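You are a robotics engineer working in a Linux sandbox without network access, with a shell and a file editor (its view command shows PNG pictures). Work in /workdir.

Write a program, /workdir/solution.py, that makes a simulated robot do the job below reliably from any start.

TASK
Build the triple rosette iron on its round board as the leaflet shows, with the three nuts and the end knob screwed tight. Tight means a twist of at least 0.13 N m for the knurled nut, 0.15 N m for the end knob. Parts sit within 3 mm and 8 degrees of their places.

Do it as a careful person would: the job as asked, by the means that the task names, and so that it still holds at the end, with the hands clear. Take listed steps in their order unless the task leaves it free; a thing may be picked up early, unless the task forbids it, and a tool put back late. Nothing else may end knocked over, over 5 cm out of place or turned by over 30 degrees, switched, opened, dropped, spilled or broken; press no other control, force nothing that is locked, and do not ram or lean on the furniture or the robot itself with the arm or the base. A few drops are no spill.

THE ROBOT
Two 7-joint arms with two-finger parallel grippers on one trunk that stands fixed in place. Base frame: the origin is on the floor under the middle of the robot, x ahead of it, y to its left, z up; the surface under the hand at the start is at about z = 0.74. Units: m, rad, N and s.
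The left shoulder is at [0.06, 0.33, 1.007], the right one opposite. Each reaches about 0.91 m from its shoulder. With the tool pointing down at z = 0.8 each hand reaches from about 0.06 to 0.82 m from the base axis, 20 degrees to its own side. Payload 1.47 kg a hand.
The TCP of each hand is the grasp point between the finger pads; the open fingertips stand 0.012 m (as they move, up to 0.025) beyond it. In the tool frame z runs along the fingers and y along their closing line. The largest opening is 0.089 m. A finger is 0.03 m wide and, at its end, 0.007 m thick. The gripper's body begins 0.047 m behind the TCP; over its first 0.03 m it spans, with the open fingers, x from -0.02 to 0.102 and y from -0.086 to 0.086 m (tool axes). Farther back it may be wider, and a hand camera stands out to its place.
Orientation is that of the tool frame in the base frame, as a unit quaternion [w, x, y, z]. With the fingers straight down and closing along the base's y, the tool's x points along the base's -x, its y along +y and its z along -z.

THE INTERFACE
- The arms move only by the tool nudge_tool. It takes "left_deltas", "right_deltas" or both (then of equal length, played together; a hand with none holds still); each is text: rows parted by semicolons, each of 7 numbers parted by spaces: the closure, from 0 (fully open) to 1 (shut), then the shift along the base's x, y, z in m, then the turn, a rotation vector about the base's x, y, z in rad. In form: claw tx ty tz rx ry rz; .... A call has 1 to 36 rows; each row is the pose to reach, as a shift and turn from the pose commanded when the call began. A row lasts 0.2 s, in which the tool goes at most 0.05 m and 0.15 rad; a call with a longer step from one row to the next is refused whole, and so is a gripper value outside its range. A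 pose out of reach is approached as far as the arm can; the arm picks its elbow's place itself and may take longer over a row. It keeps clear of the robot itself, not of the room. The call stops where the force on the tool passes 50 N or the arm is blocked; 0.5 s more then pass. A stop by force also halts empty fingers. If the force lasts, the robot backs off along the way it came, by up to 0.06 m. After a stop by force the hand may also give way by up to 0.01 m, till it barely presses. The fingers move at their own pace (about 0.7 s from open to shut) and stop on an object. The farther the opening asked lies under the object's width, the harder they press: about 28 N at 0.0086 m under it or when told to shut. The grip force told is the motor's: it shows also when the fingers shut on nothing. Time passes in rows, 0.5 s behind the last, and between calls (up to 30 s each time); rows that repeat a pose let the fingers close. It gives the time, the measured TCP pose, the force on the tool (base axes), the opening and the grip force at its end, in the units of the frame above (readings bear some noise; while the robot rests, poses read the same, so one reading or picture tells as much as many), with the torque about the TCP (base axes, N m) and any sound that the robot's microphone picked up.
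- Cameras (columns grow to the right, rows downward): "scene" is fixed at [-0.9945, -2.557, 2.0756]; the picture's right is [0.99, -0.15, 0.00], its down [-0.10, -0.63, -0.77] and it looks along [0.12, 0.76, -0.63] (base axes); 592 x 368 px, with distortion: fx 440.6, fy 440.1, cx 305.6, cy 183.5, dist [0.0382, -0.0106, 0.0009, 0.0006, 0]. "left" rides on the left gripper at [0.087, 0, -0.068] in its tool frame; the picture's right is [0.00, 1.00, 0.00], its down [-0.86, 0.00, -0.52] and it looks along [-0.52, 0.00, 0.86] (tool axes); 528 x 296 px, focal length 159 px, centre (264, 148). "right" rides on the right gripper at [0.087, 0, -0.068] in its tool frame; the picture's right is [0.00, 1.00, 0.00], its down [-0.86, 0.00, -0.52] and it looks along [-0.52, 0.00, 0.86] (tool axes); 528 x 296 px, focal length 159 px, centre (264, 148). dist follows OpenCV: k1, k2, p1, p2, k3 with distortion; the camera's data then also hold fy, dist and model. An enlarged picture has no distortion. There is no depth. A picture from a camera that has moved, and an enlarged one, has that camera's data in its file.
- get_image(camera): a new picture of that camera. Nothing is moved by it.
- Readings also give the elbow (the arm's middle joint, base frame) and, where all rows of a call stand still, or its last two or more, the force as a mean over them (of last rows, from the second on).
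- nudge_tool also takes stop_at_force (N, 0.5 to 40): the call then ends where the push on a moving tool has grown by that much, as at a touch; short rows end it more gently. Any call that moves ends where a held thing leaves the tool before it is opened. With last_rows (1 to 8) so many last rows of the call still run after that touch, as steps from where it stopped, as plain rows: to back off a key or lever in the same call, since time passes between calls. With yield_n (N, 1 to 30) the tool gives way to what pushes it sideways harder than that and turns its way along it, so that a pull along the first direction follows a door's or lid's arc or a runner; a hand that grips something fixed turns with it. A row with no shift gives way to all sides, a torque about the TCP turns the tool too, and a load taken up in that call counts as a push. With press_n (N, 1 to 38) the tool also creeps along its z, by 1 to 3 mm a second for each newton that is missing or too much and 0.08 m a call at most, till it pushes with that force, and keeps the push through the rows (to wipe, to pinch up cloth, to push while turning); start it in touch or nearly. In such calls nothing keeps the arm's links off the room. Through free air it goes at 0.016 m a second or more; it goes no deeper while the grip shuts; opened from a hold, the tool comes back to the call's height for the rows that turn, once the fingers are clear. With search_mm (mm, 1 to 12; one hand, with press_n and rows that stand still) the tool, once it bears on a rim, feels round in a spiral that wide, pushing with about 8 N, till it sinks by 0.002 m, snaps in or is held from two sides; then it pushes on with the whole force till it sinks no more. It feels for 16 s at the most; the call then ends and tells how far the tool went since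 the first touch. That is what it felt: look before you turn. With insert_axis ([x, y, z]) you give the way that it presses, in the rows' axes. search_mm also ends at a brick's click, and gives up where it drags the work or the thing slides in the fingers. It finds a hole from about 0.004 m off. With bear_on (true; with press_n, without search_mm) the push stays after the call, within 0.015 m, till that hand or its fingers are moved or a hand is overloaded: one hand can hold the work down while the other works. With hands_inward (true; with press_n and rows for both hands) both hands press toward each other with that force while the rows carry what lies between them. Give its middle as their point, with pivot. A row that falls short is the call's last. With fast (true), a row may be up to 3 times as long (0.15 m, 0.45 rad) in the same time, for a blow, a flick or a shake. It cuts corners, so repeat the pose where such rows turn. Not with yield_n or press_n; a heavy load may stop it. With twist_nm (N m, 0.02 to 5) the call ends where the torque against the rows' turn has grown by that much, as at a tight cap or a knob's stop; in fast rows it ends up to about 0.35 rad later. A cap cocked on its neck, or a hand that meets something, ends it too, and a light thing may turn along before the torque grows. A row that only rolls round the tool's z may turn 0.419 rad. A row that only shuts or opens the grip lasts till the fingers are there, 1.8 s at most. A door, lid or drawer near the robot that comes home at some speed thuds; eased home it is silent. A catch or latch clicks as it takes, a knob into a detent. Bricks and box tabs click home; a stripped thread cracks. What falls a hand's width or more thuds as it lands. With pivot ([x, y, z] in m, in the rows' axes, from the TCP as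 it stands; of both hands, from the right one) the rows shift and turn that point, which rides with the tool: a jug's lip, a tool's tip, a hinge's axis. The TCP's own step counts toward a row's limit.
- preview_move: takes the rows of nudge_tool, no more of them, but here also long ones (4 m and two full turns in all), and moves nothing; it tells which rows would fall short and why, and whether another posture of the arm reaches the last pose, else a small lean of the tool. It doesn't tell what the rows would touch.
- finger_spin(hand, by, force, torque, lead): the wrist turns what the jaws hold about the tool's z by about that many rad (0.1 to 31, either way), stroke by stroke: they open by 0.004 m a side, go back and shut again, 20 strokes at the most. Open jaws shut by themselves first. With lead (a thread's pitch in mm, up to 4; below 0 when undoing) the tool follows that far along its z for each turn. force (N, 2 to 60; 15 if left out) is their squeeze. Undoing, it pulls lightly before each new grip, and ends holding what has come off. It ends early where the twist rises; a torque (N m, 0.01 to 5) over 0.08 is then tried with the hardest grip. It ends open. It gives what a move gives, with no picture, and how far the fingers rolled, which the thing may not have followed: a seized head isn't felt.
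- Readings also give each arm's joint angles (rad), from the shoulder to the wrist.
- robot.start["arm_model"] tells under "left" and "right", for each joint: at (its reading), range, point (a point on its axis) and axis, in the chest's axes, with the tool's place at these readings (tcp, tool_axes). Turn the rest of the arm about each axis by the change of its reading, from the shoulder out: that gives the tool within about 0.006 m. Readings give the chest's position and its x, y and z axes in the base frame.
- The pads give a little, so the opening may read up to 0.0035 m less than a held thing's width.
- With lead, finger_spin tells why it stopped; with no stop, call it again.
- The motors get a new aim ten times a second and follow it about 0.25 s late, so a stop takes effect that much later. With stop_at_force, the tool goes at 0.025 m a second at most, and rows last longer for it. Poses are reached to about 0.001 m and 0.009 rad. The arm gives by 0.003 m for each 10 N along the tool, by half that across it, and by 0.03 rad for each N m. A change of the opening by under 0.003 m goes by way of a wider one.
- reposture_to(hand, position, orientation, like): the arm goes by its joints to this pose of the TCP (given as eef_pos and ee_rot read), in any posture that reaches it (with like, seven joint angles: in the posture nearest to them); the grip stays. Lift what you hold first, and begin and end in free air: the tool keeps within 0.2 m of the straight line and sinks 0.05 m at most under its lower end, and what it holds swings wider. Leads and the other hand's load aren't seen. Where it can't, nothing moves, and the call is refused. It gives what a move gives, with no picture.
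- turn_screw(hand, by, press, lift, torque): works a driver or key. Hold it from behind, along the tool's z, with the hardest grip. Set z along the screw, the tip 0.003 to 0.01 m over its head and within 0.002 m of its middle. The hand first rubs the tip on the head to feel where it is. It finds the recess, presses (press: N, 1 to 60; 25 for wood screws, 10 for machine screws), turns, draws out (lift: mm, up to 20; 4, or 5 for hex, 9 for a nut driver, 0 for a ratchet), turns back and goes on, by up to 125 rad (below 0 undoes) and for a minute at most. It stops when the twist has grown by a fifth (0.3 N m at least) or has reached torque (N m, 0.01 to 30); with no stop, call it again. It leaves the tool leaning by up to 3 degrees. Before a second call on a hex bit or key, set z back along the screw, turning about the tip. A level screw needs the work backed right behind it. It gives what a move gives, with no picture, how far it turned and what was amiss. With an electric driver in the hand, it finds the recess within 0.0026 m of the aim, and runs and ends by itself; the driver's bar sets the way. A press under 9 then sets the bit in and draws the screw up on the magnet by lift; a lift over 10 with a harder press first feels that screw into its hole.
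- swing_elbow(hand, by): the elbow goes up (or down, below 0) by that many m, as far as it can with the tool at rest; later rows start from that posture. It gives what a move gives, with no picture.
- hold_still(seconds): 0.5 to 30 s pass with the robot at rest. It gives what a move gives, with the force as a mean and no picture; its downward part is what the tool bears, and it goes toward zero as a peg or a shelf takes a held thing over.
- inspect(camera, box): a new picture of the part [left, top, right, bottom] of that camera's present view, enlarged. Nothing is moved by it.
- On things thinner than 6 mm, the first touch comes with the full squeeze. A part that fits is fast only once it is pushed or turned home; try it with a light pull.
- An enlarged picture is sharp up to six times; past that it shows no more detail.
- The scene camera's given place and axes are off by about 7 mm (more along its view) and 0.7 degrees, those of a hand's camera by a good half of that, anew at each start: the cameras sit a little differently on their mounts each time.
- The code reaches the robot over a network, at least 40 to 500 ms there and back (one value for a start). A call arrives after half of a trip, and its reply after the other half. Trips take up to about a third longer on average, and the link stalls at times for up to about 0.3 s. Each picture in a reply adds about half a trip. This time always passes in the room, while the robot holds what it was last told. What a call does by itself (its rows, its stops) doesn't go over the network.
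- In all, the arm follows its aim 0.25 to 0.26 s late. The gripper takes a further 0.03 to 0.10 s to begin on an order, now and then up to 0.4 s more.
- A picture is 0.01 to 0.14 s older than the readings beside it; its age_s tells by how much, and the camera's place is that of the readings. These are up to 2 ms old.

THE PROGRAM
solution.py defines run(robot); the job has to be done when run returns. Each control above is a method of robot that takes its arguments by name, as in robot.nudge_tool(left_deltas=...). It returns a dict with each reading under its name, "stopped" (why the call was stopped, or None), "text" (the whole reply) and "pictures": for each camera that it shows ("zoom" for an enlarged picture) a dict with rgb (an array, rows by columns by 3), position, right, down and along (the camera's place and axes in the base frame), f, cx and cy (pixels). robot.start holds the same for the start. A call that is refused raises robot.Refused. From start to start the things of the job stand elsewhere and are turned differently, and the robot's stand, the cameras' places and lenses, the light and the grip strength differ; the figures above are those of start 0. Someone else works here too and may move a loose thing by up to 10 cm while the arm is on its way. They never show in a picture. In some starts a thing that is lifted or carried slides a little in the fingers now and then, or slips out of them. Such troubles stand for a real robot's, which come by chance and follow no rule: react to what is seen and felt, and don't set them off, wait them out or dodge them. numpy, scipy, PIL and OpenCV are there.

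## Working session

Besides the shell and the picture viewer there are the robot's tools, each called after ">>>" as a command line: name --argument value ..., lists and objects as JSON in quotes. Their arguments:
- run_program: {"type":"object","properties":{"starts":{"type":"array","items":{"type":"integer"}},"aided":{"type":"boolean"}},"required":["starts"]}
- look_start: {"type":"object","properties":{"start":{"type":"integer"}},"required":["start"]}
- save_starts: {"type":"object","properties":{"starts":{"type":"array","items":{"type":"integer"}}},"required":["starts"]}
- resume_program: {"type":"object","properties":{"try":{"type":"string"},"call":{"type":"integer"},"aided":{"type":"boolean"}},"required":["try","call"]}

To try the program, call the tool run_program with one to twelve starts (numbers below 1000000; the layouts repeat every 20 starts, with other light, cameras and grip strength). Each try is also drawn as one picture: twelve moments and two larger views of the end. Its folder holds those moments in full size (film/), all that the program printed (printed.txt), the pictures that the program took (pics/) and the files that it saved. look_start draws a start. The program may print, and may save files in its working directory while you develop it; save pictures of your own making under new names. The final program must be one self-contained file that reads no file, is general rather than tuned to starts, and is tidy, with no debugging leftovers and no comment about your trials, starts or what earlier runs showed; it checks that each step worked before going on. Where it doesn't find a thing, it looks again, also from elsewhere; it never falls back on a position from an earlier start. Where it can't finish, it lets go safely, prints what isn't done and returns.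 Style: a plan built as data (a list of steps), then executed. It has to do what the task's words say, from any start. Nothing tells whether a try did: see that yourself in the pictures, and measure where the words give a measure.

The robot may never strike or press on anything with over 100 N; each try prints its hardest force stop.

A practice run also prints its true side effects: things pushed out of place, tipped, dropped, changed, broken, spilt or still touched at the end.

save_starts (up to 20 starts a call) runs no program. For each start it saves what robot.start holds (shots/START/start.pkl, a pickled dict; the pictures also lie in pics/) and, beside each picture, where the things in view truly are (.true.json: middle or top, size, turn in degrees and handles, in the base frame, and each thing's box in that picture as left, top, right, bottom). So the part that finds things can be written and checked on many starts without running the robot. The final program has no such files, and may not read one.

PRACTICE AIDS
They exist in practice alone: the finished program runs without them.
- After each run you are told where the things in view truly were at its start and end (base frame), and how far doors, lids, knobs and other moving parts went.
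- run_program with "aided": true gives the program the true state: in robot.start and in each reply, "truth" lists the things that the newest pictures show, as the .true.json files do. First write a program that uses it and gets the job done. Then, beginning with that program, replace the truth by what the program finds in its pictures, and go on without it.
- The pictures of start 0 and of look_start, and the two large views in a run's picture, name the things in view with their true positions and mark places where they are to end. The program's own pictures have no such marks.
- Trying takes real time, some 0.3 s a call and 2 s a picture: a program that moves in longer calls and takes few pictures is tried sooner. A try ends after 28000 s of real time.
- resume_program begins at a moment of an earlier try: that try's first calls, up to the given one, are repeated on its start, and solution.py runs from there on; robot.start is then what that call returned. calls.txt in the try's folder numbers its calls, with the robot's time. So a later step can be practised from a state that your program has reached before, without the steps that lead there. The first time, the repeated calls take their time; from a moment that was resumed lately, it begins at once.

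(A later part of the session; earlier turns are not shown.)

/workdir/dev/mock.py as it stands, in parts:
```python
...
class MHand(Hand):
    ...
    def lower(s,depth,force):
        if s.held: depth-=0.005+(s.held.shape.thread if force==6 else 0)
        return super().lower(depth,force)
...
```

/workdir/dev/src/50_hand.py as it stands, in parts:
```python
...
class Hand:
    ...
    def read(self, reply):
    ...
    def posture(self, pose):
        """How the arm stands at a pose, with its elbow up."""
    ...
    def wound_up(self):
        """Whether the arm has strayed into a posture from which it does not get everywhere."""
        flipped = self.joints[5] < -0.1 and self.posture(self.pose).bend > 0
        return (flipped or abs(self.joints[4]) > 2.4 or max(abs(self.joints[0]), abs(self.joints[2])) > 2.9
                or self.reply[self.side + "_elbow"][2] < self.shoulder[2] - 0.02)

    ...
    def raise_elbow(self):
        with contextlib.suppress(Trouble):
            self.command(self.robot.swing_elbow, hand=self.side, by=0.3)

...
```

```bash
cd /workdir/dev; cat src/30_view.py src/35_track.py src/40_scene.py
```

```text
# ------------------------------------------------------------------ the gripper

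FULL_OPENING = 0.0889
PICTURE_SIZE = np.array([528, 296])
NOMINAL_MOUNT = make_pose((0.087, 0, -0.068), (0, -0.5434, 0)) @ upright(yaw=np.pi / 2)


def fingertip(opening):
    """How far the fingertips stand beyond the TCP; the fingers swing on links."""
    return np.sqrt(0.055 ** 2 - (0.009 - opening / 2) ** 2) - 0.03


def finger_boxes(opening):
    """Boxes (x, y and z ranges in the tool frame) around fingers, links and palm."""
    half, tip = opening / 2, fingertip(opening)
    boxes = [((-0.022, 0.022), (-0.054, 0.054), (-0.078, -0.044)), ((-0.03, 0.03), (-0.054, 0.054), (-0.1, -0.078))]
    for side in (-1, 1):
        boxes += [((-0.016, 0.016), (side * half, side * (half + 0.008)), (tip - 0.02, tip)),
                  ((-0.017, 0.017), (side * half, side * (half + 0.015)), (tip - 0.06, tip - 0.019)),
                  ((-0.017, 0.017), (side * half, side * (half + 0.026)), (-0.05, tip - 0.039)),
                  ((-0.01, 0.01), (side * 0.03, side * (0.056 + 0.7 * half)), (-0.08, tip - 0.058))]
    return boxes


def filled(boxes, spacing):
    """Points throughout these boxes."""
    return np.array([point for box in boxes for point in itertools.product(
        *(np.linspace(a, b, int(np.ceil(abs(b - a) / step)) + 1) for (a, b), step in zip(box, spacing)))])


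@functools.cache
def gripper_points(opening):
    """Points that fill the fingers, the body with its side box, the camera on its boom, and the wrist."""
    body = [((-0.038, 0.038), (-0.052, 0.052), (-0.16, -0.1)), ((-0.058, -0.03), (-0.025, 0.025), (-0.118, -0.08)),
            ((0.075, 0.105), (-0.022, 0.022), (-0.098, -0.064)), ((0.036, 0.075), (-0.007, 0.007), (-0.12, -0.095))]
    wrist = [((-0.05, 0.05), (-0.05, 0.05), (-0.3, -0.16))]
    return np.vstack([filled(finger_boxes(opening) + body, (0.011, 0.011, 0.022)), filled(wrist, (0.034, 0.034, 0.047))])


# ------------------------------------------------------------------ pictures

class View:
    """A hand camera's picture. Its place follows from the tool's pose and the camera's mount."""

    def __init__(self, picture, hand):
        self.hand, self.tool, self.opening = hand, hand.pose.copy(), hand.opening
        self.rgb = np.asarray(picture["rgb"])
        self.focal, self.centre = picture["f"], np.array([picture["cx"], picture["cy"]])
        smooth = cv2.GaussianBlur(self.rgb.astype(np.float32), (0, 0), 0.7)
        self.channels = np.dstack([smooth, 1.5 * smooth.min(2) - 0.5 * smooth.max(2)])
        red, green, blue = smooth.transpose(2, 0, 1)
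        self.bare = (green > 1.07 * red + 1) & (green > 1.03 * blue) & (blue > 0.45 * green)
        light = np.median(green[self.bare] if self.bare.any() else green)
        self.dark = (green < 0.62 * light) & (green < 1.2 * red + 4) & (red < 1.3 * green + 6)
        self.unhidden = np.ones(self.rgb.shape[:2], np.float32)
        for box in finger_boxes(self.opening):
            corners = self.project(apply(self.tool, list(itertools.product(*box))))
            cv2.fillConvexPoly(self.unhidden, cv2.convexHull(corners.clip(-9999, 9999).astype(np.int32)), 0)
        self.unhidden = cv2.erode(self.unhidden, np.ones((9, 9)), borderValue=0)

    @property
    def camera(self):
        return self.tool @ self.hand.mount

    def project(self, points):
        local = apply(inverse(self.camera), points)
        return self.centre + self.focal * local[..., :2] / np.maximum(local[..., 2:], 0.005)

    def point_at(self, pixel, height):
        """Where the ray through a pixel meets the level plane at that height."""
        ray = self.camera[:3, :3] @ np.append((np.asarray(pixel) - self.centre) / self.focal, 1)
        return self.camera[:3, 3] + ray * (height - self.camera[2, 3]) / ray[2]

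    def pixels_per_metre(self, point):
        return self.focal / max(apply(inverse(self.camera), point)[2], 0.02)

    @staticmethod
    def sample(image, pixels, border=cv2.BORDER_REPLICATE):
        image, pixels = np.asarray(image, np.float32), np.asarray(pixels - 0.5, np.float32)
        return cv2.remap(image, pixels, None, cv2.INTER_LINEAR, borderMode=border)

    def shows(self, pixels):
        """Whether a grid of pixels lies in the picture and clear of the fingers."""
        return self.sample(self.unhidden, pixels, cv2.BORDER_CONSTANT) > 0.99


# ------------------------------------------------------------------ measuring by edges

ON_TABLE = np.array([4 * MM, 4 * MM, 0, 0, 0, 0.12])
PROBES = np.random.default_rng(0).uniform(-1, 1, (4000, 6))


def edge_profiles(view, rows, reach):
    """For the visible edge points: rows, pixels, normals, offsets along the normals and the edge strength there."""
    rows = rows[view.shows(view.project(rows[None, :, :3]))[0]]
    if len(rows) < 12:
        raise Trouble("the part is out of sight")
    points, tangents, looks = rows[:, :3], rows[:, 3:6], rows[:, 6:10]
    pixels = view.project(points)
    normals = unit(view.project(points + 0.1 * MM * tangents) - pixels)[:, ::-1] * (-1, 1)
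    beside = view.project(points + rows[:, 10:] * np.cross(tangents, (0, 0, 1))) - pixels
    half = np.abs((beside * normals).sum(1))[:, None]
    offsets = np.arange(-round(2 * reach), round(2 * reach) + 1) / 2

    def across(shift):
        return pixels[:, None] + normals[:, None] * (offsets + shift)[..., None]

    def fall(shift):
        return view.sample(view.channels, across(shift - 1)) - view.sample(view.channels, across(shift + 1))

    outer = fall(half)
    strength = (outer * looks[:, None]).sum(2).clip(0)
    if half.any():
        inner = (-fall(-half) * looks[:, None]).sum(2).clip(0)
        strength = np.where(half > 0, np.sqrt(strength * inner), strength)
    strength = np.where(looks.any(1)[:, None], strength, np.linalg.norm(outer[..., :3], axis=2) / 1.5)
    brightness = view.sample(view.channels, across(0 * half))[..., 1].mean(1, keepdims=True)
    return rows, pixels, normals, offsets, view.shows(across(half)) * strength / (brightness + 30)


def match_edges(view, rows, reach):
    """The edge nearest to each expected point: points, pixels found, normals, and weights from 0 to 1."""
    rows, pixels, normals, offsets, strength = edge_profiles(view, rows, reach + 0.5)
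    before, peak, after = strength[:, :-2], strength[:, 1:-1], strength[:, 2:]
    merit = peak * (peak >= before) * (peak > after) * np.exp(-0.5 * (offsets[1:-1] / reach) ** 2)
    best = np.arange(len(rows)), merit.argmax(1)
    between = 0.5 * (before - after)[best] / np.minimum((before - 2 * peak + after)[best], -1e-9)
    found = offsets[1:-1][best[1]] + 0.5 * between.clip(-1, 1)
    weights = np.clip((peak[best] * (merit[best] > 0) - 0.025) / 0.06, 0, 1)
    return rows[:, :3], pixels + normals * found[:, None], normals, weights


def jacobian(function, values):
    middle = function(values)
    return middle, np.column_stack([(function(values + 1e-6 * step) - middle) / 1e-6 for step in np.eye(len(values))])


def solve(misfit, values, spread, weights, tolerance, rounds=3):
    """Robust least squares; the values are expected within `spread` of zero."""
    for _ in range(rounds):
        errors, slopes = jacobian(misfit, values)
        weighted = slopes.T * weights / (1 + (errors / tolerance) ** 2)
        prior = 1 / np.maximum(spread, 1e-7) ** 2
        values = values - np.linalg.solve(weighted @ slopes + np.diag(prior), weighted @ errors + prior * values)
    return values


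def track(view, shape, guess, spread, frame=None, firmness=1.0):
    """Fit a shape to the picture's edges; gives its pose and the share of its edges that were found.

    It may lie off the guess by `spread`: shifts along and turns about the axes of `frame`.
    """
    frame = upright(*guess[:3, 3]) if frame is None else frame
    spread = np.array(spread) * (1, 1, 1, 1, 1, shape.period > 0)
    inside = inverse(frame) @ guess
    scale = view.pixels_per_metre(guess[:3, 3])
    tolerance = max(1.0, shape.roughness * scale)

    def posed(change):
        return frame @ make_pose(change[:3], change[3:]) @ inside

    def expected(change):
        return edges_at(shape.edges(view, posed(change)), posed(change))

    def misfit_of(change, points, pixels, normals):
        own = apply(inverse(posed(change)), points)
        return lambda other: ((view.project(apply(posed(other), own)) - pixels) * normals).sum(1)

    change = np.zeros(6)
    span = scale * (np.linalg.norm(spread[:3]) + np.linalg.norm(spread[3:]) * shape.radius)
    for share in (1, 0.5, 0.25, 0.12):
        rows, pixels, normals, offsets, strength = edge_profiles(view, expected(change), min(70, share * span + 2))
        strength = ndimage.gaussian_filter1d(strength ** 2 / (strength ** 2 + 0.01), max(1, share * span / 6), axis=1)
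        slopes = jacobian(misfit_of(change, rows[:, :3], pixels, normals), change)[1]
        trials = np.vstack([np.zeros(6), PROBES * spread * share])
        index = np.rint(2 * (trials @ slopes.T - offsets[0])).astype(int).clip(0, len(offsets) - 1)
        change = change + trials[strength[np.arange(len(rows)), index].sum(1).argmax()]
    for reach in (3, 2, 1.5, 1.5):
        points, pixels, normals, weights = match_edges(view, expected(change), reach * tolerance)
        misfit = misfit_of(change, points, pixels, normals)
        change = solve(misfit, change, spread / firmness, weights / tolerance ** 2, reach * tolerance / 2)
    return posed(change), float(np.mean(weights * (np.abs(misfit(change)) < 1.2 * tolerance)))


# ------------------------------------------------------------------ finding

def from_above(view, image, height, pitch):
    """The picture as it lies on a level plane: the values, which of them are seen, and the grid's corner."""
    corners = np.array([view.point_at(PICTURE_SIZE * share, height)[:2] for share in itertools.product((0, 1), repeat=2)])
    low, high = (np.clip(bound, view.camera[:2, 3] - 0.5, view.camera[:2, 3] + 0.5) for bound in (corners.min(0), corners.max(0)))
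    x, y = np.meshgrid(*(np.arange(a - 0.04, b + 0.04, pitch) for a, b in zip(low, high)))
    pixels = view.project(np.dstack([x, y, np.full_like(x, height)]))
    return view.sample(image, pixels), view.shows(pixels), low - 0.04


def by_pattern(view, shape, table):
    """Likely poses of a part whose edges lie in one plane: it stands free, and its edges match at some yaw."""
    height, look, ridge = shape.rows[0, 2], shape.rows[0, 6:10], shape.rows[0, 10]
    pitch = MM if ridge else 2 * MM
    tone = np.log(np.maximum(view.channels @ np.abs(look), 0) + 30) * look.sum()
    level, seen, corner = from_above(view, np.dstack([tone, view.bare]), table + height, pitch)
    tone, bare = level[..., 0], seen & (level[..., 1] > 0.5)
    if ridge:
        layers = [np.tanh(8 * (cv2.GaussianBlur(tone, (0, 0), 0.8) - cv2.GaussianBlur(tone, (0, 0), 2.5)))]
    else:
        slopes = np.gradient(cv2.GaussianBlur(tone, (0, 0), 1))[::-1]
        layers = [slope / (np.hypot(*slopes) + 0.04) for slope in slopes]

    def around(image, cells, points):
        columns, lines = np.rint(points[:, :2] / pitch).astype(int).T
        return image.ravel().take(cells[:, None] + lines * seen.shape[1] + columns, mode="clip")

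    cells = np.flatnonzero(seen & (ndimage.distance_transform_edt(~bare) * pitch > shape.core))
    ring = (shape.radius + 0.009) * direction(np.arange(24) * TURN / 24)
    cells = cells[around(bare, cells, ring).sum(1) > 0.52 * np.maximum(around(seen, cells, ring).sum(1), 12)]
    layers = [(layer * seen).astype(np.float32) for layer in layers]
    yaws = np.arange(0, shape.period, 2.4 * pitch / shape.radius)
    scores = np.zeros((len(cells), len(yaws)))
    for column, yaw in enumerate(yaws):
        rows = edges_at(shape.rows, upright(yaw=yaw))
        for layer, weights in zip(layers, [np.ones(len(rows))] if ridge else [-rows[:, 4], rows[:, 3]]):
            scores[:, column] += around(layer, cells, rows) @ weights.astype(np.float32) / len(rows)
    places, poses = corner + pitch * np.column_stack(np.divmod(cells, seen.shape[1])[::-1]), []
    while len(poses) < 3 and scores.max(initial=0) > 0.3:
        cell, column = np.unravel_index(scores.argmax(), scores.shape)
        poses.append(upright(*places[cell], table, yaws[column]))
        scores[np.linalg.norm(places - places[cell], axis=1) < shape.radius] = 0
    return poses


def by_colour(view, shape, table):
    """Likely poses of a round part: patches of its colour and about its size."""
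    red, green, blue, _ = view.channels.transpose(2, 0, 1)
    mask = (red - blue > np.minimum(0.3 * green + 4, 30)) & (red > 0.88 * green) if shape.hues else view.dark
    hue = (green - blue) / np.maximum(red - blue, 1)
    labels, _ = ndimage.label(ndimage.binary_fill_holes(mask & (view.unhidden > 0)))
    poses = []
    for label in np.flatnonzero(np.bincount(labels.ravel())[1:] > 25) + 1:
        patch = labels == label
        if shape.hues and not (shape.hues[0] < np.median(hue[patch & mask]) < shape.hues[1]
                               and np.percentile((red - blue)[patch], 75) > 45):
            continue
        middle = view.point_at(np.argwhere(patch).mean(0)[::-1] + 0.5, table + shape.hull[:, 2].mean())
        fits = []
        for yaw in np.arange(0, shape.period, 0.005 / shape.radius) if shape.period else [0]:
            pose = upright(*middle[:2], table, yaw)
            outline = cv2.convexHull(view.project(apply(pose, np.vstack([shape.hull, shape.rows[:, :3]]))).astype(np.float32))
            if 0.5 < patch.sum() / cv2.contourArea(outline) < 1.45:
                cover = cv2.fillConvexPoly(np.zeros(patch.shape, np.uint8), outline.astype(np.int32), 1) > 0
                fits.append(((cover & patch).sum() / (cover | patch).sum(), pose))
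        poses += [pose for overlap, pose in fits if overlap > 0.85 * max(fit[0] for fit in fits)]
    return poses


def bare_share(view, shape, pose):
    """How much of a ring around the part is bare table."""
    ring = rings((shape.radius + 0.009, 0))
    pixels = view.project(apply(pose, ring))[None]
    bare = view.sample(view.bare, pixels)[view.shows(pixels)]
    return bare.sum() / max(len(bare), len(ring) / 2)


def agreement(view, shape, pose):
    """The share of its edges that a part shows in a view, at very nearly this pose."""
    try:
        return track(view, shape, pose, (0.5 * MM, 0.5 * MM, 0, 0, 0, 0.04), firmness=3)[1]
    except Trouble:
        return 0.0


def sightings(view, shape, table, vacant):
    """Parts of this shape at vacant places of the table, as (quality, pose)."""
    found = []
    for guess in (by_pattern if shape.hull is None else by_colour)(view, shape, table):
        if not vacant(shape, guess) or bare_share(view, shape, guess) < 0.35:
            continue
        try:
            pose, quality = track(view, shape, guess, ON_TABLE * (1, 1, 0, 0, 0, 0.03 / shape.radius))
        except Trouble:
            continue
        shown = view.shows(view.project(apply(pose, shape.edges(view, pose)[None, :, :3]))).mean()
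        if shown > 0.6 and quality > 0.4:
            found.append((quality * shown, pose))
    return sorted(found, key=lambda item: -item[0])


# ------------------------------------------------------------------ the scene

KIT = [BOARD, HEART, FLOWER, CLOVER, STEM, NUT, NUT, NUT, GUARD, GRIP, KNOB]
CELL = 0.01


class Part:
    """A part of the kit: its pose where it was last seen, if it is known, and its seat once it is on the board."""

    def __init__(self, shape):
        self.shape, self.pose, self.seat = shape, None, None
        self.seen_in, self.last_place = None, None

    def lose(self):
        self.pose, self.last_place = None, self.pose[:3, 3]

    @property
    def lost(self):
        return self.pose is None and self.last_place is not None

    def columns(self):
        x, y, z = self.pose[:3, 3]
        if self.shape is STEM:
            tips = apply(self.pose, [(*reach * direction(k * TURN / 3), 0) for k in range(3) for reach in (0.02, 0.037, 0.054)])
            return [(*tip[:2], 0.01, z + ARM_THICKNESS) for tip in tips] + [(x, y, 0.006, z + STEM_HEIGHT)]
        return [(x, y, radius, z + top) for radius, top in self.shape.body]


class Scene:
    """The kit's parts, and all else on the table as upright columns (x, y, radius, top)."""

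    def __init__(self, table):
        self.table, self.parts = table, [Part(shape) for shape in KIT]
        self.board = self.parts[0]
        self.clutter, self.bare = np.zeros((0, 4)), np.zeros((0, 2))

    def known(self):
        return [part for part in self.parts if part.pose is not None]

    def missing(self):
        return [part for part in self.parts if part.pose is None]

    def fitted(self):
        return [part for part in self.parts if part.seat is not None]

    def set_board(self, pose):
        self.board.pose = pose
        for part in self.fitted():
            part.pose = pose @ part.seat

    def vacant(self, shape, pose):
        return all(apart(pose, part.pose) > 0.75 * max(shape.kind.radius, part.shape.kind.radius) for part in self.known())

    def find_missing(self, views):
        """Give the missing parts their best sightings, where no other part stands."""
        for shape in dict.fromkeys(part.shape for part in self.missing()):
            found = [(quality, pose, view) for view in views for quality, pose in sightings(view, shape, self.table, self.vacant)]
            for quality, pose, view in sorted(found, key=lambda item: -item[0]):
                wanted = [part for part in self.missing() if part.shape is shape]
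                if wanted and self.vacant(shape, pose) and quality > shape.least_quality:
                    wanted[0].pose, wanted[0].seen_in = pose, view

    def strays(self, views, kind):
        """Parts of this kind, standing or fallen, where nothing was before: (shape, pose), the likeliest in all views first."""
        found = []
        for view, shape in itertools.product(views, [kind] + [kind.tilted(tilt) for tilt in kind.rests]):
            for quality, pose in sightings(view, shape, self.table, self.vacant)[:3]:
                if quality > 0.85 * shape.least_quality and cdist(pose[None, :2, 3], self.clutter[:, :2]).min(initial=1) > CELL:
                    found.append((sum(agreement(other, shape, pose) for other in views), shape, pose))
        return [item[1:] for item in sorted(found, key=lambda item: -item[0])]

    def map_clutter(self, views):
        """Whatever hides the table in every view is taken as tall, save a black flat lid and a leaflet that leans back."""
        x, y = np.meshgrid(np.arange(0.1, 1.1, CELL / 2), np.arange(-0.8, 0.6, CELL / 2), indexing="ij")
        seen, green, bare, dark = np.zeros((4, *x.shape), bool)
        for view in views:
            kit = np.zeros(view.bare.shape, np.float32)
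            for part in self.known():
                for radius, top in part.shape.body:
                    rim = [(*point, z) for point in arc(radius + 0.008) for z in (0, top + 0.005)]
                    cv2.fillConvexPoly(kit, cv2.convexHull(view.project(apply(part.pose, rim)).astype(np.int32)), 1)
            pixels = view.project(np.dstack([x, y, np.full_like(x, self.table)]))
            shown = view.shows(pixels)
            seen |= shown
            green |= shown & (view.sample(view.bare, pixels) > 0.5)
            dark |= shown & (view.sample(view.dark, pixels) > 0.5)
            bare |= green | shown & (view.sample(kit, pixels) > 0.5)
        labels, _ = ndimage.label(ndimage.binary_opening(green, iterations=2))
        top = labels == np.bincount(labels[labels > 0], minlength=2).argmax()
        outline = cv2.boxPoints(cv2.minAreaRect(np.argwhere(top)[:, ::-1].astype(np.int32))).round().astype(np.int32)
        inside = ndimage.binary_erosion(cv2.fillConvexPoly(np.zeros(x.shape, np.uint8), outline, 1), iterations=4)
        labels, count = ndimage.label(ndimage.binary_opening(inside & seen & ~bare))
        heights = np.where(labels > 0, 0.135, 0)
        for label in range(1, count + 1):
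            patch = labels == label
            if patch.sum() * (CELL / 2) ** 2 > 0.006 and dark[patch].mean() > 0.85:
                heights[patch] = 0.03
            elif np.ptp(y[patch]) > 0.2:
                front = ndimage.minimum_filter1d(np.where(patch, x, 9).min(0), 13)
                heights[patch] = np.clip(0.04 + 2.6 * (x - front), 0, 0.275)[patch]
        heights = ndimage.maximum_filter(heights, 2)[::2, ::2]
        cells = np.dstack([x, y])[::2, ::2]
        self.clutter = np.column_stack([cells[heights > 0], np.full((heights > 0).sum(), 0.6 * CELL),
                                        self.table + heights[heights > 0]])
        self.bare = cells[ndimage.binary_erosion(inside & bare, iterations=8)[::2, ::2]]

    def columns(self, points, without):
        columns = np.vstack([self.clutter] + [part.columns() for part in self.known() if part not in without])
        beyond = np.maximum(points[:, :2].min(0) - columns[:, :2], columns[:, :2] - points[:, :2].max(0)).max(1)
        columns = columns[beyond < columns[:, 2] + 0.05]
        return cdist(points[:, :2], columns[:, :2]) - columns[:, 2], columns[:, 3] - points[:, 2:]

    def clearance(self, points, without=()):
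        """How far the points keep from the obstacles, up to 0.05."""
        beside, under = self.columns(points, without)
        return np.maximum(beside, -under).min(initial=0.05)

    def free_spots(self, part):
        """Places on the table with room for this part, the open ones near the board first."""
        spots = self.bare[(np.rint(self.bare / CELL) % 3 == 0).all(1)]
        beside, _ = self.columns(np.column_stack([spots, np.zeros(len(spots))]), [part])
        room = beside.min(1) - part.shape.radius
        order = np.argsort(0.2 * np.linalg.norm(spots - self.board.pose[:2, 3], axis=1) - room.clip(0, 0.08))
        return spots[order][room[order] > 0.03]

    def lift_needed(self, points, margin, without=()):
        """How far the points must rise to keep that margin."""
        beside, under = self.columns(points, without)
        return max((under + margin)[beside < margin].max(initial=0), self.table + margin - points[:, 2].min())
```

```bash
cd /workdir/dev; cat mock.py build.py rec.py m1.py m4.py util.py ed.py
```

```text
"""kinematic dry run of the planner on saved surveys"""
from util import *
import pickle,sys,time,types
LOG=[]
S.note=lambda *a: LOG.append(a); S._truth_of=lambda h:''; S.print=lambda *a: LOG.append(('PRINT',)+a)
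class MHand(Hand):
    def __init__(s,robot,side): super().__init__(robot,side); s.joints=list(s.joints); s.t=0
    def send(s,rows,**o):
        base=s.pose.copy(); prev=base
        assert 0<len(rows)<=36
        for r in rows:
            p=make_pose(rotvec=r[1])@base; p[:3,3]=base[:3,3]+r[0]
            d=np.linalg.norm(p[:3,3]-prev[:3,3]); a=np.linalg.norm(rotvec_between(prev,p))
            assert d<=0.048 and (a<=0.1499 or (d<1e-6 and a<0.419)),(d,a)
            s.joints[6]+=s.roll_sign*(wrap(yaw_of(p)-yaw_of(prev))-wrap(s.azimuth(p)-s.azimuth(prev)))
            s.job.stat['roll']=max(s.job.stat['roll'],abs(s.joints[6])); s.job.stat['reach']=min(s.job.stat['reach'],s.posture(p).spare)
            if s.job.travelling and (d>1e-5 or a>1e-5):
                for m in (prev*.5+p*.5,p):
                    c=s.job.scene.clearance(s.points(m,s.opening),[s.held])
                    if c<min(s.job.allow-0.001,0.012) and c<s.job.stat['clear'][0]: s.job.stat['clear']=(round(c,4),round(s.job.allow,4),s.job.stepname[:30],m[:3,3].round(3))
            prev=p; s.t+=0.2
        s.pose=p; s.t+=0.7
        c=rows[-1][2] if len(rows[-1])>2 else s.closure
        s.opening=(1-c)*FULL_OPENING
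        for part in s.job.scene.known():
            if part is s.held or part is s.job.target: s.opening=max(s.opening,part.shape.width)
        s.reply={'stopped':'twist' if o.get('twist_nm',0.13)!=0.13 else None,'text':'',s.side+'_torque':[0,0,0],s.side+'_grip_force':0}
        return s.reply
    def lower(s,depth,force):
        if s.held: depth-=0.005+(s.held.shape.thread if force==6 else 0)
        return super().lower(depth,force)
S.Hand=MHand
class MJob(Job):
    travelling=False; target=None
    def route(s,hand,goal):
        s.allow=min(s.scene.clearance(hand.points(p,hand.opening),[hand.held]) for p in (hand.pose,goal)); s.travelling=True
        return super().route(hand,goal)
    def travel(s,hand,goal): super().travel(hand,goal); s.travelling=False
    def pick(s,part,grasp): s.target=part; super().pick(part,grasp); s.target=None
    def measure(s,*a): pass
    def measure_board(s,*a): pass
    def measure_held(s,*a): pass
    def measure_fitted(s,*a): return np.eye(4)
def load(run):
    d=pickle.load(open(sorted(glob.glob(run+'/state_*_cal.pkl'))[0],'rb'))
    job=MJob(types.SimpleNamespace(start=pickle.load(open(run+'/start_small.pkl','rb'))))
    sc=job.scene; sc.table, sc.clutter, sc.bare = d['table'], d['clutter'], d['bare']
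    for part,(n,p,f) in zip(sc.parts,d['parts']): part.pose=p
    for h,(m,c,k,ins,pose,op,j) in zip(job.hands,d['hands']): h.pose,h.opening,h.joints,h.job=pose,op,list(j),job
    job.stat=dict(roll=0,reach=1,clear=(1,)); return job
def perturb(job,rng,k):
    sc=job.scene
    for part in rng.choice(sc.parts[1:],k,replace=False):
        for _ in range(200):
            p=turned(shifted(part.pose,*rng.uniform(0.03,0.1)*direction(rng.uniform(0,7))),rng.uniform(-3,3))
            room=sc.columns(p[None,:3,3],[part])[0].min(initial=1)-part.shape.radius
            if room>0.015 and cdist(p[None,:2,3],sc.bare).min()<0.02: part.pose=p; break
if __name__=='__main__':
    k=int(sys.argv[1]); seed=int(sys.argv[2]); runs=sorted(glob.glob('../runs/02[23]_*'))
    for i in map(int,sys.argv[3:]):
        job=load(runs[i]); LOG.clear(); t=time.time(); perturb(job,np.random.default_rng(seed*100+i),k); res='ok'
        try:
            for step in make_plan()[2:]: job.stepname=step.name; job.carry_out(step)
            job.leave()
        except GaveUp as e: res='FAIL '+step.name+' '+str([l[1] for l in LOG if l[0]=='PRINT'][-1:])
        g=' '.join((l[1][:3]+l[2][0]+('' if not l[4] else str(l[4])[1:])) if l[0]=='grasp' else '>' for l in LOG if l[0] in('grasp','set aside'))
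        print(i,res,g,'| roll %.2f reach %.3f'%(job.stat['roll'],job.stat['reach']),job.stat['clear'] if job.stat['clear'][0]<1 else '','cpu %.0f'%(time.time()-t),sum(l[0]=='PRINT' for l in LOG) or '',flush=True)
"""build.py main.py [state.pkl] -> solution.py (dev)"""
import sys,glob,base64,pickle
src=''.join(open(f).read() for f in sorted(glob.glob('/workdir/dev/src/*.py'))).replace('    print("done:", plan','    note("done:", plan').replace('print(f"{step.name}: ','note("TROUBLE", f"{step.name}: ')+open('/workdir/dev/rec.py').read()
if len(sys.argv)>2:
    st=pickle.load(open('/workdir/shots/4/start.pkl','rb'))
    src+='\n_STATE=_pickle.loads(_b64.b64decode(%r))\n'%base64.b64encode(open(sys.argv[2],'rb').read())
    run=sys.argv[2].rsplit('/',1)[0]
    src+='_START=_pickle.loads(_b64.b64decode(%r))\n'%base64.b64encode(open(run+'/start_small.pkl','rb').read())
    print('resume at call',pickle.load(open(sys.argv[2],'rb'))['call'])
else: src+='\n_STATE=None\n'
src+='''
def _begin(robot):
    robot = _Counting(robot)
    if _STATE:
        robot.start = {**_START, **{k: v for k, v in robot.start.items() if k != 'pictures'}}
    small = {k: v for k, v in robot.start.items() if k not in ('truth',)}
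    small['pictures'] = {c: {k: v for k, v in p.items() if k != 'rgb'} for c, p in small['pictures'].items()}
    _pickle.dump(small, open('start_small.pkl', 'wb'))
    job = Job(robot)
    if _STATE:
        _load(job, _STATE)
        for h, d in zip(job.hands, _STATE['hands']): h.pose, h.opening, h.joints = d[4:]
    return robot, job
'''
src+=open(sys.argv[1]).read()
open('/workdir/solution.py','w').write(src); compile(src,'s','exec')

# ---- dev recorder
import pickle as _pickle, base64 as _b64, time as _time
np.set_printoptions(suppress=True, linewidth=200, precision=4)
_VIEWS = []
_CALLS = [0, 0.0, None]
_LOG = open('log.txt', 'a')
def note(*a):
    print(f'[{_CALLS[0]} {_CALLS[1]:.0f}s]', *(round(float(x), 4) if isinstance(x, (float, np.floating)) else x for x in a), file=_LOG, flush=True)
_view_init = View.__init__
def _recording_init(self, picture, hand):
    _view_init(self, picture, hand)
    self.index = len(_VIEWS)
    _VIEWS.append(0)
    with open('views.pkl', 'ab') as f:
        _pickle.dump(dict(picture={k: picture[k] for k in ('rgb', 'f', 'cx', 'cy')}, side=hand.side, pose=hand.pose, opening=hand.opening, mount=hand.mount, t=hand.reply['t'], truth=_CALLS[2], inside=hand.inside, held=hand.held and hand.held.shape.name), f)
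View.__init__ = _recording_init
class _Counting:
    def __init__(self, robot): self._r = robot; self.start = robot.start; self.Refused = robot.Refused
    def __getattr__(self, name):
        def call(**k):
            _CALLS[0] += 1
            r = getattr(self._r, name)(**k)
            _CALLS[1] = r.get('t') or _CALLS[1]; _CALLS[2] = r.get('truth')
            with open('texts.txt', 'a') as f: print(f'#{_CALLS[0]} {name}', {a: (b if len(str(b)) < 90 else '..' + b[-70:]) for a, b in k.items()}, '\n', r['text'], file=f)
            return r
        return call
def _dump(job, tag, nxt=0):
    sc = job.scene
    d = dict(call=_CALLS[0], next=nxt, table=sc.table, clutter=sc.clutter, bare=sc.bare, parts=[(p.shape.name, p.pose, p.seat) for p in sc.parts],
             hands=[(h.mount, h.closure, h.held and sc.parts.index(h.held), h.inside, h.pose, h.opening, h.joints) for h in job.hands])
    _pickle.dump(d, open(f'state_{_CALLS[0]:04d}_{tag}.pkl', 'wb'))
def _load(job, d):
    sc = job.scene; sc.table, sc.clutter, sc.bare = d['table'], d['clutter'], d['bare']
    for part, (n, p, f) in zip(sc.parts, d['parts']): part.pose, part.seat = p, f
    for h, (m, c, k, ins, *_) in zip(job.hands, d['hands']):
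        h.mount, h.closure, h.held, h.inside = m, c, (None if k is None else sc.parts[k]), ins
    _CALLS[0] = d['call']
def _truth_of(hand):
    if 'truth' not in hand.reply: return ''
    return [(t['yaw'], t['centre'][2]) for t in hand.robot.get_image(camera=hand.side)['truth'] if t['name'][:5] in ('knurl', 'end k') and np.hypot(*(t['centre'][:2] - hand.pose[:2, 3])) < 0.01]
_print = print
def print(*a, **k):
    _print(*a, **k)
    if 'file' not in k: note('PRINT', *a)

def run(robot):
    robot, job = _begin(robot)
    plan = make_plan()[_STATE['next'] if _STATE else 0:]
    try:
        while plan:
            job.carry_out(plan[0])
            note("done:", plan.pop(0).name)
            _dump(job, f'next{12 - len(plan)}', 12 - len(plan))
    except GaveUp as trouble:
        print(f"stopping, as {trouble}; not done: " + "; ".join(step.name for step in plan))
    finally:
        job.leave()
    if len(job.scene.fitted()) > 3 and job.board.pose is not None:
        hand = min(job.hands, key=lambda h: apart(upright(*h.shoulder), job.board.pose))
        job.travel(hand, job.cleared(hand, seen_from(job.board.pose[:3, 3] + (0, 0, 0.08), hand.azimuth(job.board.pose) + 3.14, 0.3, 0.3)))
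        hand.look(BOARD.box(job.board.pose, 0.03))

def _tilt(part, hand):
    name = {'nut': 'knurl', 'end knob': 'end k'}.get(part.shape.name, part.shape.name[:5])
    ts = [t for t in _CALLS[2] if t['name'][:5] == name and np.hypot(*(t['centre'][:2] - part.pose[:2, 3])) < 0.03]
    return [(t['tilt'], t['centre']) for t in ts]
_find = Bench.find_again
def _found(self, part):
    _find(self, part)
    note('CHECK', part.shape.name, round(np.degrees(part.shape.tilt)), _tilt(part, None))
Bench.find_again = _found
def _knock(self, part, to):
    if not part.shape.tilt:
        part.shape = part.shape.tilted(0); part.shape.period = 0
    shape, ways = part.shape, []
    righter = shape.tilted(to)
    grips = [(grip, 500 * max(0, 0.006 - depth) + 2 * abs(grip[2, 0])) for grip, depth in righting_grips(shape, righter) if depth > 0.003]
    for part.pose in [turned(part.pose, yaw) for yaw in ([0] if shape.period else YAWS)]:
        if way := self.grasping(part, grips): ways.append((*way, part.pose))
    if not ways:
        raise Trouble("knock: no way")
    _, grasp, part.pose = min(ways, key=lambda way: way[0])
    self.pick(part, grasp)
    part.shape, grasp.hand.inside = righter, inverse(righter.rest @ inverse(shape.rest) @ grasp.grip)
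    self.set_aside(grasp.hand); part.lose(); self.find_again(part)
def _drop(job, part, rng):
    way = job.taking(part); hand = way[1].hand
    job.pick(part, way[1])
    hand.move(shifted(hand.pose, z=rng.choice([0.03, 0.05, 0.07])) @ make_pose(rotvec=(0, rng.uniform(0, 0.5), 0)))
    job.release(hand); part.lose()
def run(robot):
    robot, job = _begin(robot)
    for step in make_plan()[:2]: job.carry_out(step)
    _dump(job, 'cal', 2)
    P = job.scene.parts; rng = np.random.default_rng(int(abs(job.board.pose[0, 3]) * 1e6))
    for part, tos in ((P[5], (1.3, 2.87)), (P[6], (0.85,)), (P[10], (1.3, 2.87)), (P[9], (1.5,)), (P[7], ()), (P[7], ()), (P[10], ()), (P[9], ())):
        note('CASE', part.shape.name, tos)
        try:
            job.mishaps = []
            for to in tos: _knock(job, part, to)
            if not tos: _drop(job, part, rng)
        except Moved as e: note('TROUBLE knock', e); e.part.lose()
        except Trouble as e: note('TROUBLE knock', e)
        except GaveUp as e: note('GAVEUP', e); part.last_place = None; continue
        try: job.carry_out(Step('restore', lambda job: None))
        except GaveUp as e:
            note('GAVEUP', e); break
    job.leave()
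import sys,pickle,types,json,glob,os
sys.path.insert(0,'/workdir/dev')
import numpy as np
np.set_printoptions(suppress=True,linewidth=170,precision=3)
S=types.ModuleType('S'); sys.modules['S']=S; exec(compile(''.join(open(f).read() for f in sorted(glob.glob('/workdir/dev/src/*.py'))),'src','exec'),S.__dict__)
globals().update({k:v for k,v in S.__dict__.items() if not k.startswith('__')})
def mkview(d,mount=None):
    h=types.SimpleNamespace(pose=d['pose'],opening=d['opening'],mount=d['mount'] if mount is None else mount,side=d['side']); v=View(d['picture'],h); v.t=d.get('t'); return v
def records(run):
    out=[]
    with open(f'{run}/views.pkl','rb') as f:
        while True:
            try: out.append(pickle.load(f))
            except EOFError: return out
def views(run): return [mkview(d) for d in records(run)]
def truth(start):
    T={}
    for c in('scene','right','left'):
        for t in json.load(open(f'/workdir/shots/{start%20}/pics/000_{c}.true.json'))['things']: T[(t['name'],tuple(t['centre']))]=t
    return list(T.values())
NAMES={'rosette board':BOARD,'heart batter mould':HEART,'flower batter mould':FLOWER,'clover batter mould':CLOVER,'three-armed stem':STEM,'knurled nut':NUT,'heat guard':GUARD,'wooden grip':GRIP,'end knob':KNOB}
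def draw(v,items,text='',k=1):
    im=cv2.resize(v.rgb[...,::-1],None,fx=k,fy=k,interpolation=cv2.INTER_CUBIC).copy()
    for shape,pose in items:
        px=v.project(apply(pose,shape.edges(v,pose)[:,:3])); ok=v.shows(px[None])[0]
        for p,o in zip(px,ok): cv2.circle(im,(int(p[0]*k*16-8),int(p[1]*k*16-8)),14,(0,0,255) if o else (255,0,0),-1,cv2.LINE_AA,4)
    cv2.putText(im,text,(3,14),0,.45,(0,255,255),1); return im
def tile(ims,cols=3,out='/workdir/dev/t.png',k=1):
    ims=[cv2.resize(i,None,fx=k,fy=k,interpolation=cv2.INTER_AREA) for i in ims]
    while len(ims)%cols: ims.append(ims[0]*0)
    cv2.imwrite(out,np.vstack([np.hstack(ims[i:i+cols]) for i in range(0,len(ims),cols)]))
def edit(p,*pairs):
    p='/workdir/dev/src/'+p; s=open(p).read()
    for a,b in pairs:
        assert s.count(a)==1,(p,a,s.count(a)); s=s.replace(a,b)
    open(p,'w').write(s)
def between(p,a,b,new):
    p='/workdir/dev/src/'+p; s=open(p).read(); assert s.count(a)==1,(a,s.count(a)); i=s.index(a); j=s.index(b,i+1) if b else len(s)
    open(p,'w').write(s[:i]+new+s[j:])
```

```bash
cd /workdir/dev; python - <<'E'
s=open('mock.py').read()
s=s.replace("    def lower(s,depth,force):","    def wound_up(s): return False\n    def raise_elbow(s): pass\n    def lower(s,depth,force):")
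s=s.replace("s.job.stat['reach']=min(s.job.stat['reach'],s.posture(p).spare)","s.job.stat['reach']=min(s.job.stat['reach'],s.posture(p).spare); s.job.stat['bend']=min(s.job.stat['bend'],s.posture(p).bend)")
s=s.replace("dict(roll=0,reach=1,clear=(1,))","dict(roll=0,reach=1,bend=9,clear=(1,))")
s=s.replace("'| roll %.2f reach %.3f'%(job.stat['roll'],job.stat['reach'])","'| roll %.2f reach %.3f bend %.2f'%(job.stat['roll'],job.stat['reach'],job.stat['bend'])")
open('mock.py','w').write(s)
E
(timeout 560 python mock.py 0 0 0 1 2 3 4 5 6 7 8 9 > a0.txt 2>&1 &) ; timeout 560 python mock.py 0 0 10 11 12 13 14 15 16 17 18 19 > a1.txt 2>&1; sleep 5; cat a0.txt a1.txt
```

```text
0 ok heal flol clol ster nutl nutr nutl hear.55 wool endr | roll 2.54 reach 0.026 bend 0.32 (np.float64(0.0115), np.float64(0.022), 'screw a nut tight on the clove', array([ 0.554, -0.031,  0.854])) cpu 12 
1 ok hear.3 flor clol.3 ster.3 nutl nutr nutr hear.55 woor endr | roll 2.57 reach 0.010 bend 0.42 (np.float64(0.0115), np.float64(0.022), 'screw a nut tight on the clove', array([ 0.669, -0.165,  0.854])) cpu 12 
2 ok heal flol clol ster nutr nutl nutr hear.55 woor endr | roll 2.15 reach 0.062 bend 0.31 (np.float64(0.0115), np.float64(0.022), 'screw a nut tight on the clove', array([ 0.518, -0.068,  0.854])) cpu 17 
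3 ok heal flol clol.3 ster nutl nutr nutl heal.55 woor endr.3 > endr | roll 2.27 reach 0.018 bend 0.39 (np.float64(0.0115), np.float64(0.022), 'screw a nut tight on the clove', array([0.619, 0.029, 0.854])) cpu 19 
4 ok heal flol clol ster nutr nutl nutr hear.55 wool endr | roll 2.45 reach 0.009 bend 0.31 (np.float64(0.0115), np.float64(0.022), 'screw a nut tight on the clove', array([0.512, 0.061, 0.854])) cpu 12 
5 ok hear flol clor ster nutr nutl nutr hear.55 woor endr | roll 2.21 reach 0.009 bend 0.40 (np.float64(0.0115), np.float64(0.022), 'screw a nut tight on the clove', array([ 0.563, -0.154,  0.854])) cpu 15 
6 ok heal flol clol ster nutl nutl nutr hear.55 wool endr | roll 2.59 reach 0.020 bend 0.38 (np.float64(0.0115), np.float64(0.022), 'screw a nut tight on the clove', array([ 0.578, -0.01 ,  0.854])) cpu 14 
7 ok heal flol clol ster nutl nutr nutl hear0.5 woor endl.3 > endl | roll 2.08 reach 0.070 bend 0.32 (np.float64(0.0115), np.float64(0.022), 'screw a nut tight on the clove', array([ 0.496, -0.037,  0.854])) cpu 20 
8 ok hear flol clol.3 ster nutr nutl nutr heal.55 woor endr | roll 2.18 reach 0.012 bend 0.34 (np.float64(0.0115), np.float64(0.022), 'screw a nut tight on the clove', array([ 0.578, -0.152,  0.854])) cpu 15 
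9 ok heal flol.3 clol ster nutr nutl nutr hear.55 woor endr | roll 2.26 reach 0.009 bend 0.32 (np.float64(0.0115), np.float64(0.022), 'screw a nut tight on the clove', array([ 0.554, -0.016,  0.854])) cpu 12 
10 ok heal flol clol.55 ster nutr nutl nutr hear.55 woor endr | roll 2.21 reach 0.016 bend 0.31 (np.float64(0.0115), np.float64(0.022), 'screw a nut tight on the clove', array([ 0.593, -0.089,  0.854])) cpu 15 
11 ok heal flol clol ster nutl nutr nutr hear.55 woor endr0.5 > endr | roll 2.08 reach 0.092 bend 0.39 (np.float64(0.0115), np.float64(0.022), 'screw a nut tight on the clove', array([ 0.478, -0.073,  0.855])) cpu 19 
12 ok heal flol clol ster nutr nutl nutr hear.55 woor endl.3 > endr | roll 2.09 reach 0.019 bend 0.32 (np.float64(0.0115), np.float64(0.022), 'screw a nut tight on the clove', array([0.484, 0.022, 0.854])) cpu 23 
13 ok heal flol clor ster nutl nutl nutr hear.55 woor endr | roll 2.14 reach 0.054 bend 0.32 (np.float64(0.0115), np.float64(0.022), 'screw a nut tight on the clove', array([ 0.498, -0.118,  0.854])) cpu 22 
14 ok heal flol clol ster nutl nutl nutr hear.55 woor endl.3 > endr | roll 2.13 reach 0.062 bend 0.32 (np.float64(0.0115), np.float64(0.022), 'screw a nut tight on the clove', array([ 0.51 , -0.078,  0.854])) cpu 23 
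15 ok heal flol clol ster nutl nutl nutr hear.55 woor endl.3 > endl | roll 2.15 reach 0.038 bend 0.32 (np.float64(0.0115), np.float64(0.022), 'screw a nut tight on the clove', array([ 0.454, -0.14 ,  0.854])) cpu 22 
16 ok heal flol clol ster nutl nutl nutl.3 > nutr heal.55 woor endr | roll 2.13 reach 0.021 bend 0.30 (np.float64(0.0115), np.float64(0.022), 'screw a nut tight on the clove', array([ 0.472, -0.176,  0.854])) cpu 14 
17 ok heal flol clol ster nutl nutl nutl heal.55 woor endr | roll 2.18 reach 0.020 bend 0.32 (np.float64(0.0115), np.float64(0.022), 'screw a nut tight on the clove', array([ 0.527, -0.125,  0.854])) cpu 10 
18 ok heal flol clor ster nutr nutl nutr hear.55 woor endr | roll 2.20 reach 0.010 bend 0.35 (np.float64(0.0115), np.float64(0.022), 'screw a nut tight on the clove', array([ 0.568, -0.024,  0.854])) cpu 13 
19 ok heal flor.3 clol.3 ster nutr nutr nutl hear.55 woor endr | roll 2.24 reach 0.015 bend 0.36 (np.float64(0.0115), np.float64(0.022), 'screw a nut tight on the clove', array([ 0.574, -0.012,  0.854])) cpu 11 
```

```bash
cd /workdir/dev; python build.py m4.py; cp -r src src_bak4; nohup sh -c 'for s in 1 2 3; do python mock.py 3 $s 0 1 2 3 4 5 6 7 8 9 10 11 12 13 14 15 16 17 18 19; done' > p0.txt 2>&1 &
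sleep 1
```

```text
(no output)
```

>>> run_program --starts '[160,163,166,171]' --aided true

```text
start 160: the program ran to its end; ended at 518 s after 224 calls; force stops 0; side effects: none; picture: runs/028_start160/film.png
truly, at the start (base frame, m): rosette board middle [0.582, 0.015, 0.754], turned -92.0 degrees; heart batter mould middle [0.615, 0.228, 0.759], turned 84.0 degrees; flower batter mould middle [0.561, 0.31, 0.759], turned -113.0 degrees; clover batter mould middle [0.491, 0.18, 0.759], turned 151.0 degrees; three-armed stem middle [0.619, -0.175, 0.812], turned -102.0 degrees; heat guard middle [0.625, -0.334, 0.747], turned 54.0 degrees; wooden grip middle [0.409, -0.039, 0.78], turned 14.0 degrees; knurled nut middle [0.599, 0.151, 0.747], turned 21.0 degrees; knurled nut middle [0.411, 0.036, 0.747], turned 20.0 degrees; knurled nut middle [0.483, -0.295, 0.747], turned 3.0 degrees; end knob middle [0.433, -0.241, 0.75], turned -153.0 degrees
truly, at the end (base frame, m): rosette board middle [0.582, 0.015, 0.754], turned -92.0 degrees; heart batter mould middle [0.615, 0.228, 0.759], turned 84.0 degrees; flower batter mould middle [0.561, 0.31, 0.759], turned -113.0 degrees; clover batter mould middle [0.491, 0.18, 0.759], turned 151.0 degrees; three-armed stem middle [0.619, -0.175, 0.812], turned -102.0 degrees; heat guard middle [0.625, -0.334, 0.747], turned 54.0 degrees; wooden grip middle [0.41, -0.04, 0.78], turned 12.0 degrees; knurled nut middle [0.599, 0.151, 0.747], turned 21.0 degrees; knurled nut middle [0.411, 0.036, 0.747], turned 20.0 degrees; knurled nut middle [0.503, -0.381, 0.747], turned 4.0 degrees; end knob middle [0.449, -0.241, 0.75], turned -123.0 degrees; guide bush middle [0.42, -0.59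, 0.751], turned 90.0 degrees; wheel spacer middle [0.475, 0.57, 0.745], turned 134.0 degrees; thumb nut middle [0.53, 0.505, 0.75], turned 90.0 degrees; wheel spacer middle [0.475, 0.63, 0.745], turned 123.0 degrees; pump lid middle [0.535, -0.53, 0.751], turned -90.0 degrees

start 163: the program ran to its end; ended at 719 s after 275 calls; force stops 4, the hardest at 60 N; side effects: none; picture: runs/028_start163/film.png
truly, at the start (base frame, m): rosette board middle [0.604, -0.023, 0.754], turned 103.0 degrees; heart batter mould middle [0.509, 0.234, 0.759], turned -109.0 degrees; flower batter mould middle [0.619, 0.248, 0.759], turned 115.0 degrees; clover batter mould middle [0.782, 0.182, 0.759], turned -69.0 degrees; three-armed stem middle [0.53, -0.351, 0.812], turned -90.0 degrees; heat guard middle [0.413, -0.055, 0.747], turned -50.0 degrees; wooden grip middle [0.508, -0.23, 0.78], turned 82.0 degrees; knurled nut middle [0.429, 0.206, 0.747], turned -18.0 degrees; knurled nut middle [0.427, 0.097, 0.747], turned 12.0 degrees; knurled nut middle [0.597, -0.255, 0.747], turned -70.0 degrees; end knob middle [0.699, -0.233, 0.75], turned -57.0 degrees; thumb nut middle [0.53, 0.455, 0.75], turned 90.0 degrees; piston rod middle [0.555, -0.458, 0.798], turned 90.0 degrees; end bush middle [0.6, 0.455, 0.745], turned 101.0 degrees
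truly, at the end (base frame, m): rosette board middle [0.604, -0.023, 0.754], turned 103.0 degrees; heart batter mould middle [0.509, 0.234, 0.759], turned -109.0 degrees; flower batter mould middle [0.619, 0.248, 0.759], turned 115.0 degrees; clover batter mould middle [0.782, 0.182, 0.759], turned -69.0 degrees; three-armed stem middle [0.53, -0.351, 0.812], turned -90.0 degrees; heat guard middle [0.413, -0.055, 0.747], turned -50.0 degrees; wooden grip middle [0.42, 0.091, 0.78], turned 174.0 degrees; knurled nut middle [0.429, 0.206, 0.747], turned -18.0 degrees; knurled nut middle [0.425, -0.003, 0.747], turned 14.0 degrees; knurled nut middle [0.482, 0.12, 0.747], turned -72.0 degrees; end knob middle [0.419, -0.241, 0.75], turned -86.0 degrees; wheel spacer middle [0.475, 0.52, 0.745], turned 134.0 degrees; guide bush middle [0.42, -0.64, 0.751], turned 90.0 degrees; wheel spacer middle [0.475, 0.58, 0.745], turned 123.0 degrees; docker frame middle [0.6, 0.624, 0.842], turned -90.0 degrees; thumb nut middle [0.53, 0.455, 0.75], turned 90.0 degrees

start 166: the program ran to its end; ended at 449 s after 206 calls; force stops 0; side effects: none; picture: runs/028_start166/film.png
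truly, at the start (base frame, m): rosette board middle [0.605, 0.037, 0.754], turned -90.0 degrees; heart batter mould middle [0.751, 0.305, 0.759], turned -97.0 degrees; flower batter mould middle [0.502, 0.199, 0.759], turned 2.0 degrees; clover batter mould middle [0.623, 0.213, 0.759], turned -78.0 degrees; three-armed stem middle [0.676, -0.26, 0.812], turned 7.0 degrees; heat guard middle [0.54, -0.145, 0.747], turned 38.0 degrees; wooden grip middle [0.464, -0.133, 0.78], turned 19.0 degrees; knurled nut middle [0.418, 0.111, 0.747], turned -82.0 degrees; knurled nut middle [0.442, 0.0, 0.747], turned 68.0 degrees; knurled nut middle [0.387, -0.05, 0.747], turned 51.0 degrees; end knob middle [0.507, -0.265, 0.75], turned -68.0 degrees; piston rod middle [0.555, -0.408, 0.798], turned 90.0 degrees; pump spring middle [0.635, -0.41, 0.762], turned 90.0 degrees; pump lid middle [0.535, -0.53, 0.751], turned -90.0 degrees
truly, at the end (base frame, m): rosette board middle [0.605, 0.037, 0.754], turned -90.0 degrees; heart batter mould middle [0.751, 0.305, 0.759], turned -97.0 degrees; flower batter mould middle [0.502, 0.199, 0.759], turned 2.0 degrees; clover batter mould middle [0.623, 0.213, 0.759], turned -78.0 degrees; three-armed stem middle [0.676, -0.26, 0.812], turned 7.0 degrees; heat guard middle [0.54, -0.145, 0.747], turned 38.0 degrees; wooden grip middle [0.462, -0.133, 0.78], turned 23.0 degrees; knurled nut middle [0.425, 0.054, 0.747], turned -93.0 degrees; knurled nut middle [0.442, 0.0, 0.747], turned 68.0 degrees; knurled nut middle [0.421, 0.125, 0.747], turned 75.0 degrees; end knob middle [0.42, 0.299, 0.75], turned 102.0 degrees; guide bush middle [0.42, -0.59, 0.751], turned 90.0 degrees; wheel spacer middle [0.475, 0.57, 0.745], turned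 134.0 degrees; thumb nut middle [0.53, 0.505, 0.75], turned 90.0 degrees; wheel spacer middle [0.475, 0.63, 0.745], turned 123.0 degrees; pump lid middle [0.535, -0.53, 0.751], turned -90.0 degrees

start 171: the program ran to its end; ended at 442 s after 211 calls; force stops 0; side effects: none; picture: runs/028_start171/film.png
truly, at the start (base frame, m): rosette board middle [0.496, -0.022, 0.754], turned -80.0 degrees; heart batter mould middle [0.289, 0.092, 0.759], turned -167.0 degrees; flower batter mould middle [0.676, 0.273, 0.759], turned -76.0 degrees; clover batter mould middle [0.389, 0.21, 0.759], turned -99.0 degrees; three-armed stem middle [0.502, -0.237, 0.812], turned -92.0 degrees; heat guard middle [0.382, -0.288, 0.747], turned 157.0 degrees; wooden grip middle [0.361, -0.186, 0.78], turned -164.0 degrees; knurled nut middle [0.571, 0.241, 0.747], turned -27.0 degrees; knurled nut middle [0.331, -0.118, 0.747], turned 55.0 degrees; knurled nut middle [0.347, -0.359, 0.747], turned -30.0 degrees; end knob middle [0.559, -0.41, 0.75], turned -154.0 degrees; piston rod middle [0.455, -0.458, 0.798], turned 90.0 degrees; pump spring middle [0.535, -0.46, 0.762], turned 90.0 degrees; rosette iron leaflet middle [0.777, -0.039, 0.873], turned -103.0 degrees
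truly, at the end (base frame, m): rosette board middle [0.496, -0.022, 0.754], turned -80.0 degrees; heart batter mould middle [0.289, 0.092, 0.759], turned -167.0 degrees; flower batter mould middle [0.676, 0.273, 0.759], turned -76.0 degrees; clover batter mould middle [0.389, 0.21, 0.759], turned -99.0 degrees; three-armed stem middle [0.506, -0.236, 0.812], turned -90.0 degrees; heat guard middle [0.382, -0.288, 0.747], turned 157.0 degrees; wooden grip middle [0.361, -0.186, 0.78], turned -164.0 degrees; knurled nut middle [0.827, 0.292, 0.747], turned 150.0 degrees; knurled nut middle [0.611, 0.15, 0.747], turned -4.0 degrees; knurled nut middle [0.347, -0.359, 0.747], turned -30.0 degrees; end knob middle [0.542, 0.191, 0.75], turned 119.0 degrees; docker frame middle [0.5, 0.624, 0.842], turned -90.0 degrees; wheel spacer middle [0.375, 0.52, 0.745], turned 134.0 degrees; piston rod middle [0.455, -0.458, 0.798], turned 90.0 degrees; wheel spacer middle [0.375, 0.58, 0.745], turned 123.0 degrees; thumb nut middle [0.43, 0.455, 0.75], turned 90.0 degrees
```

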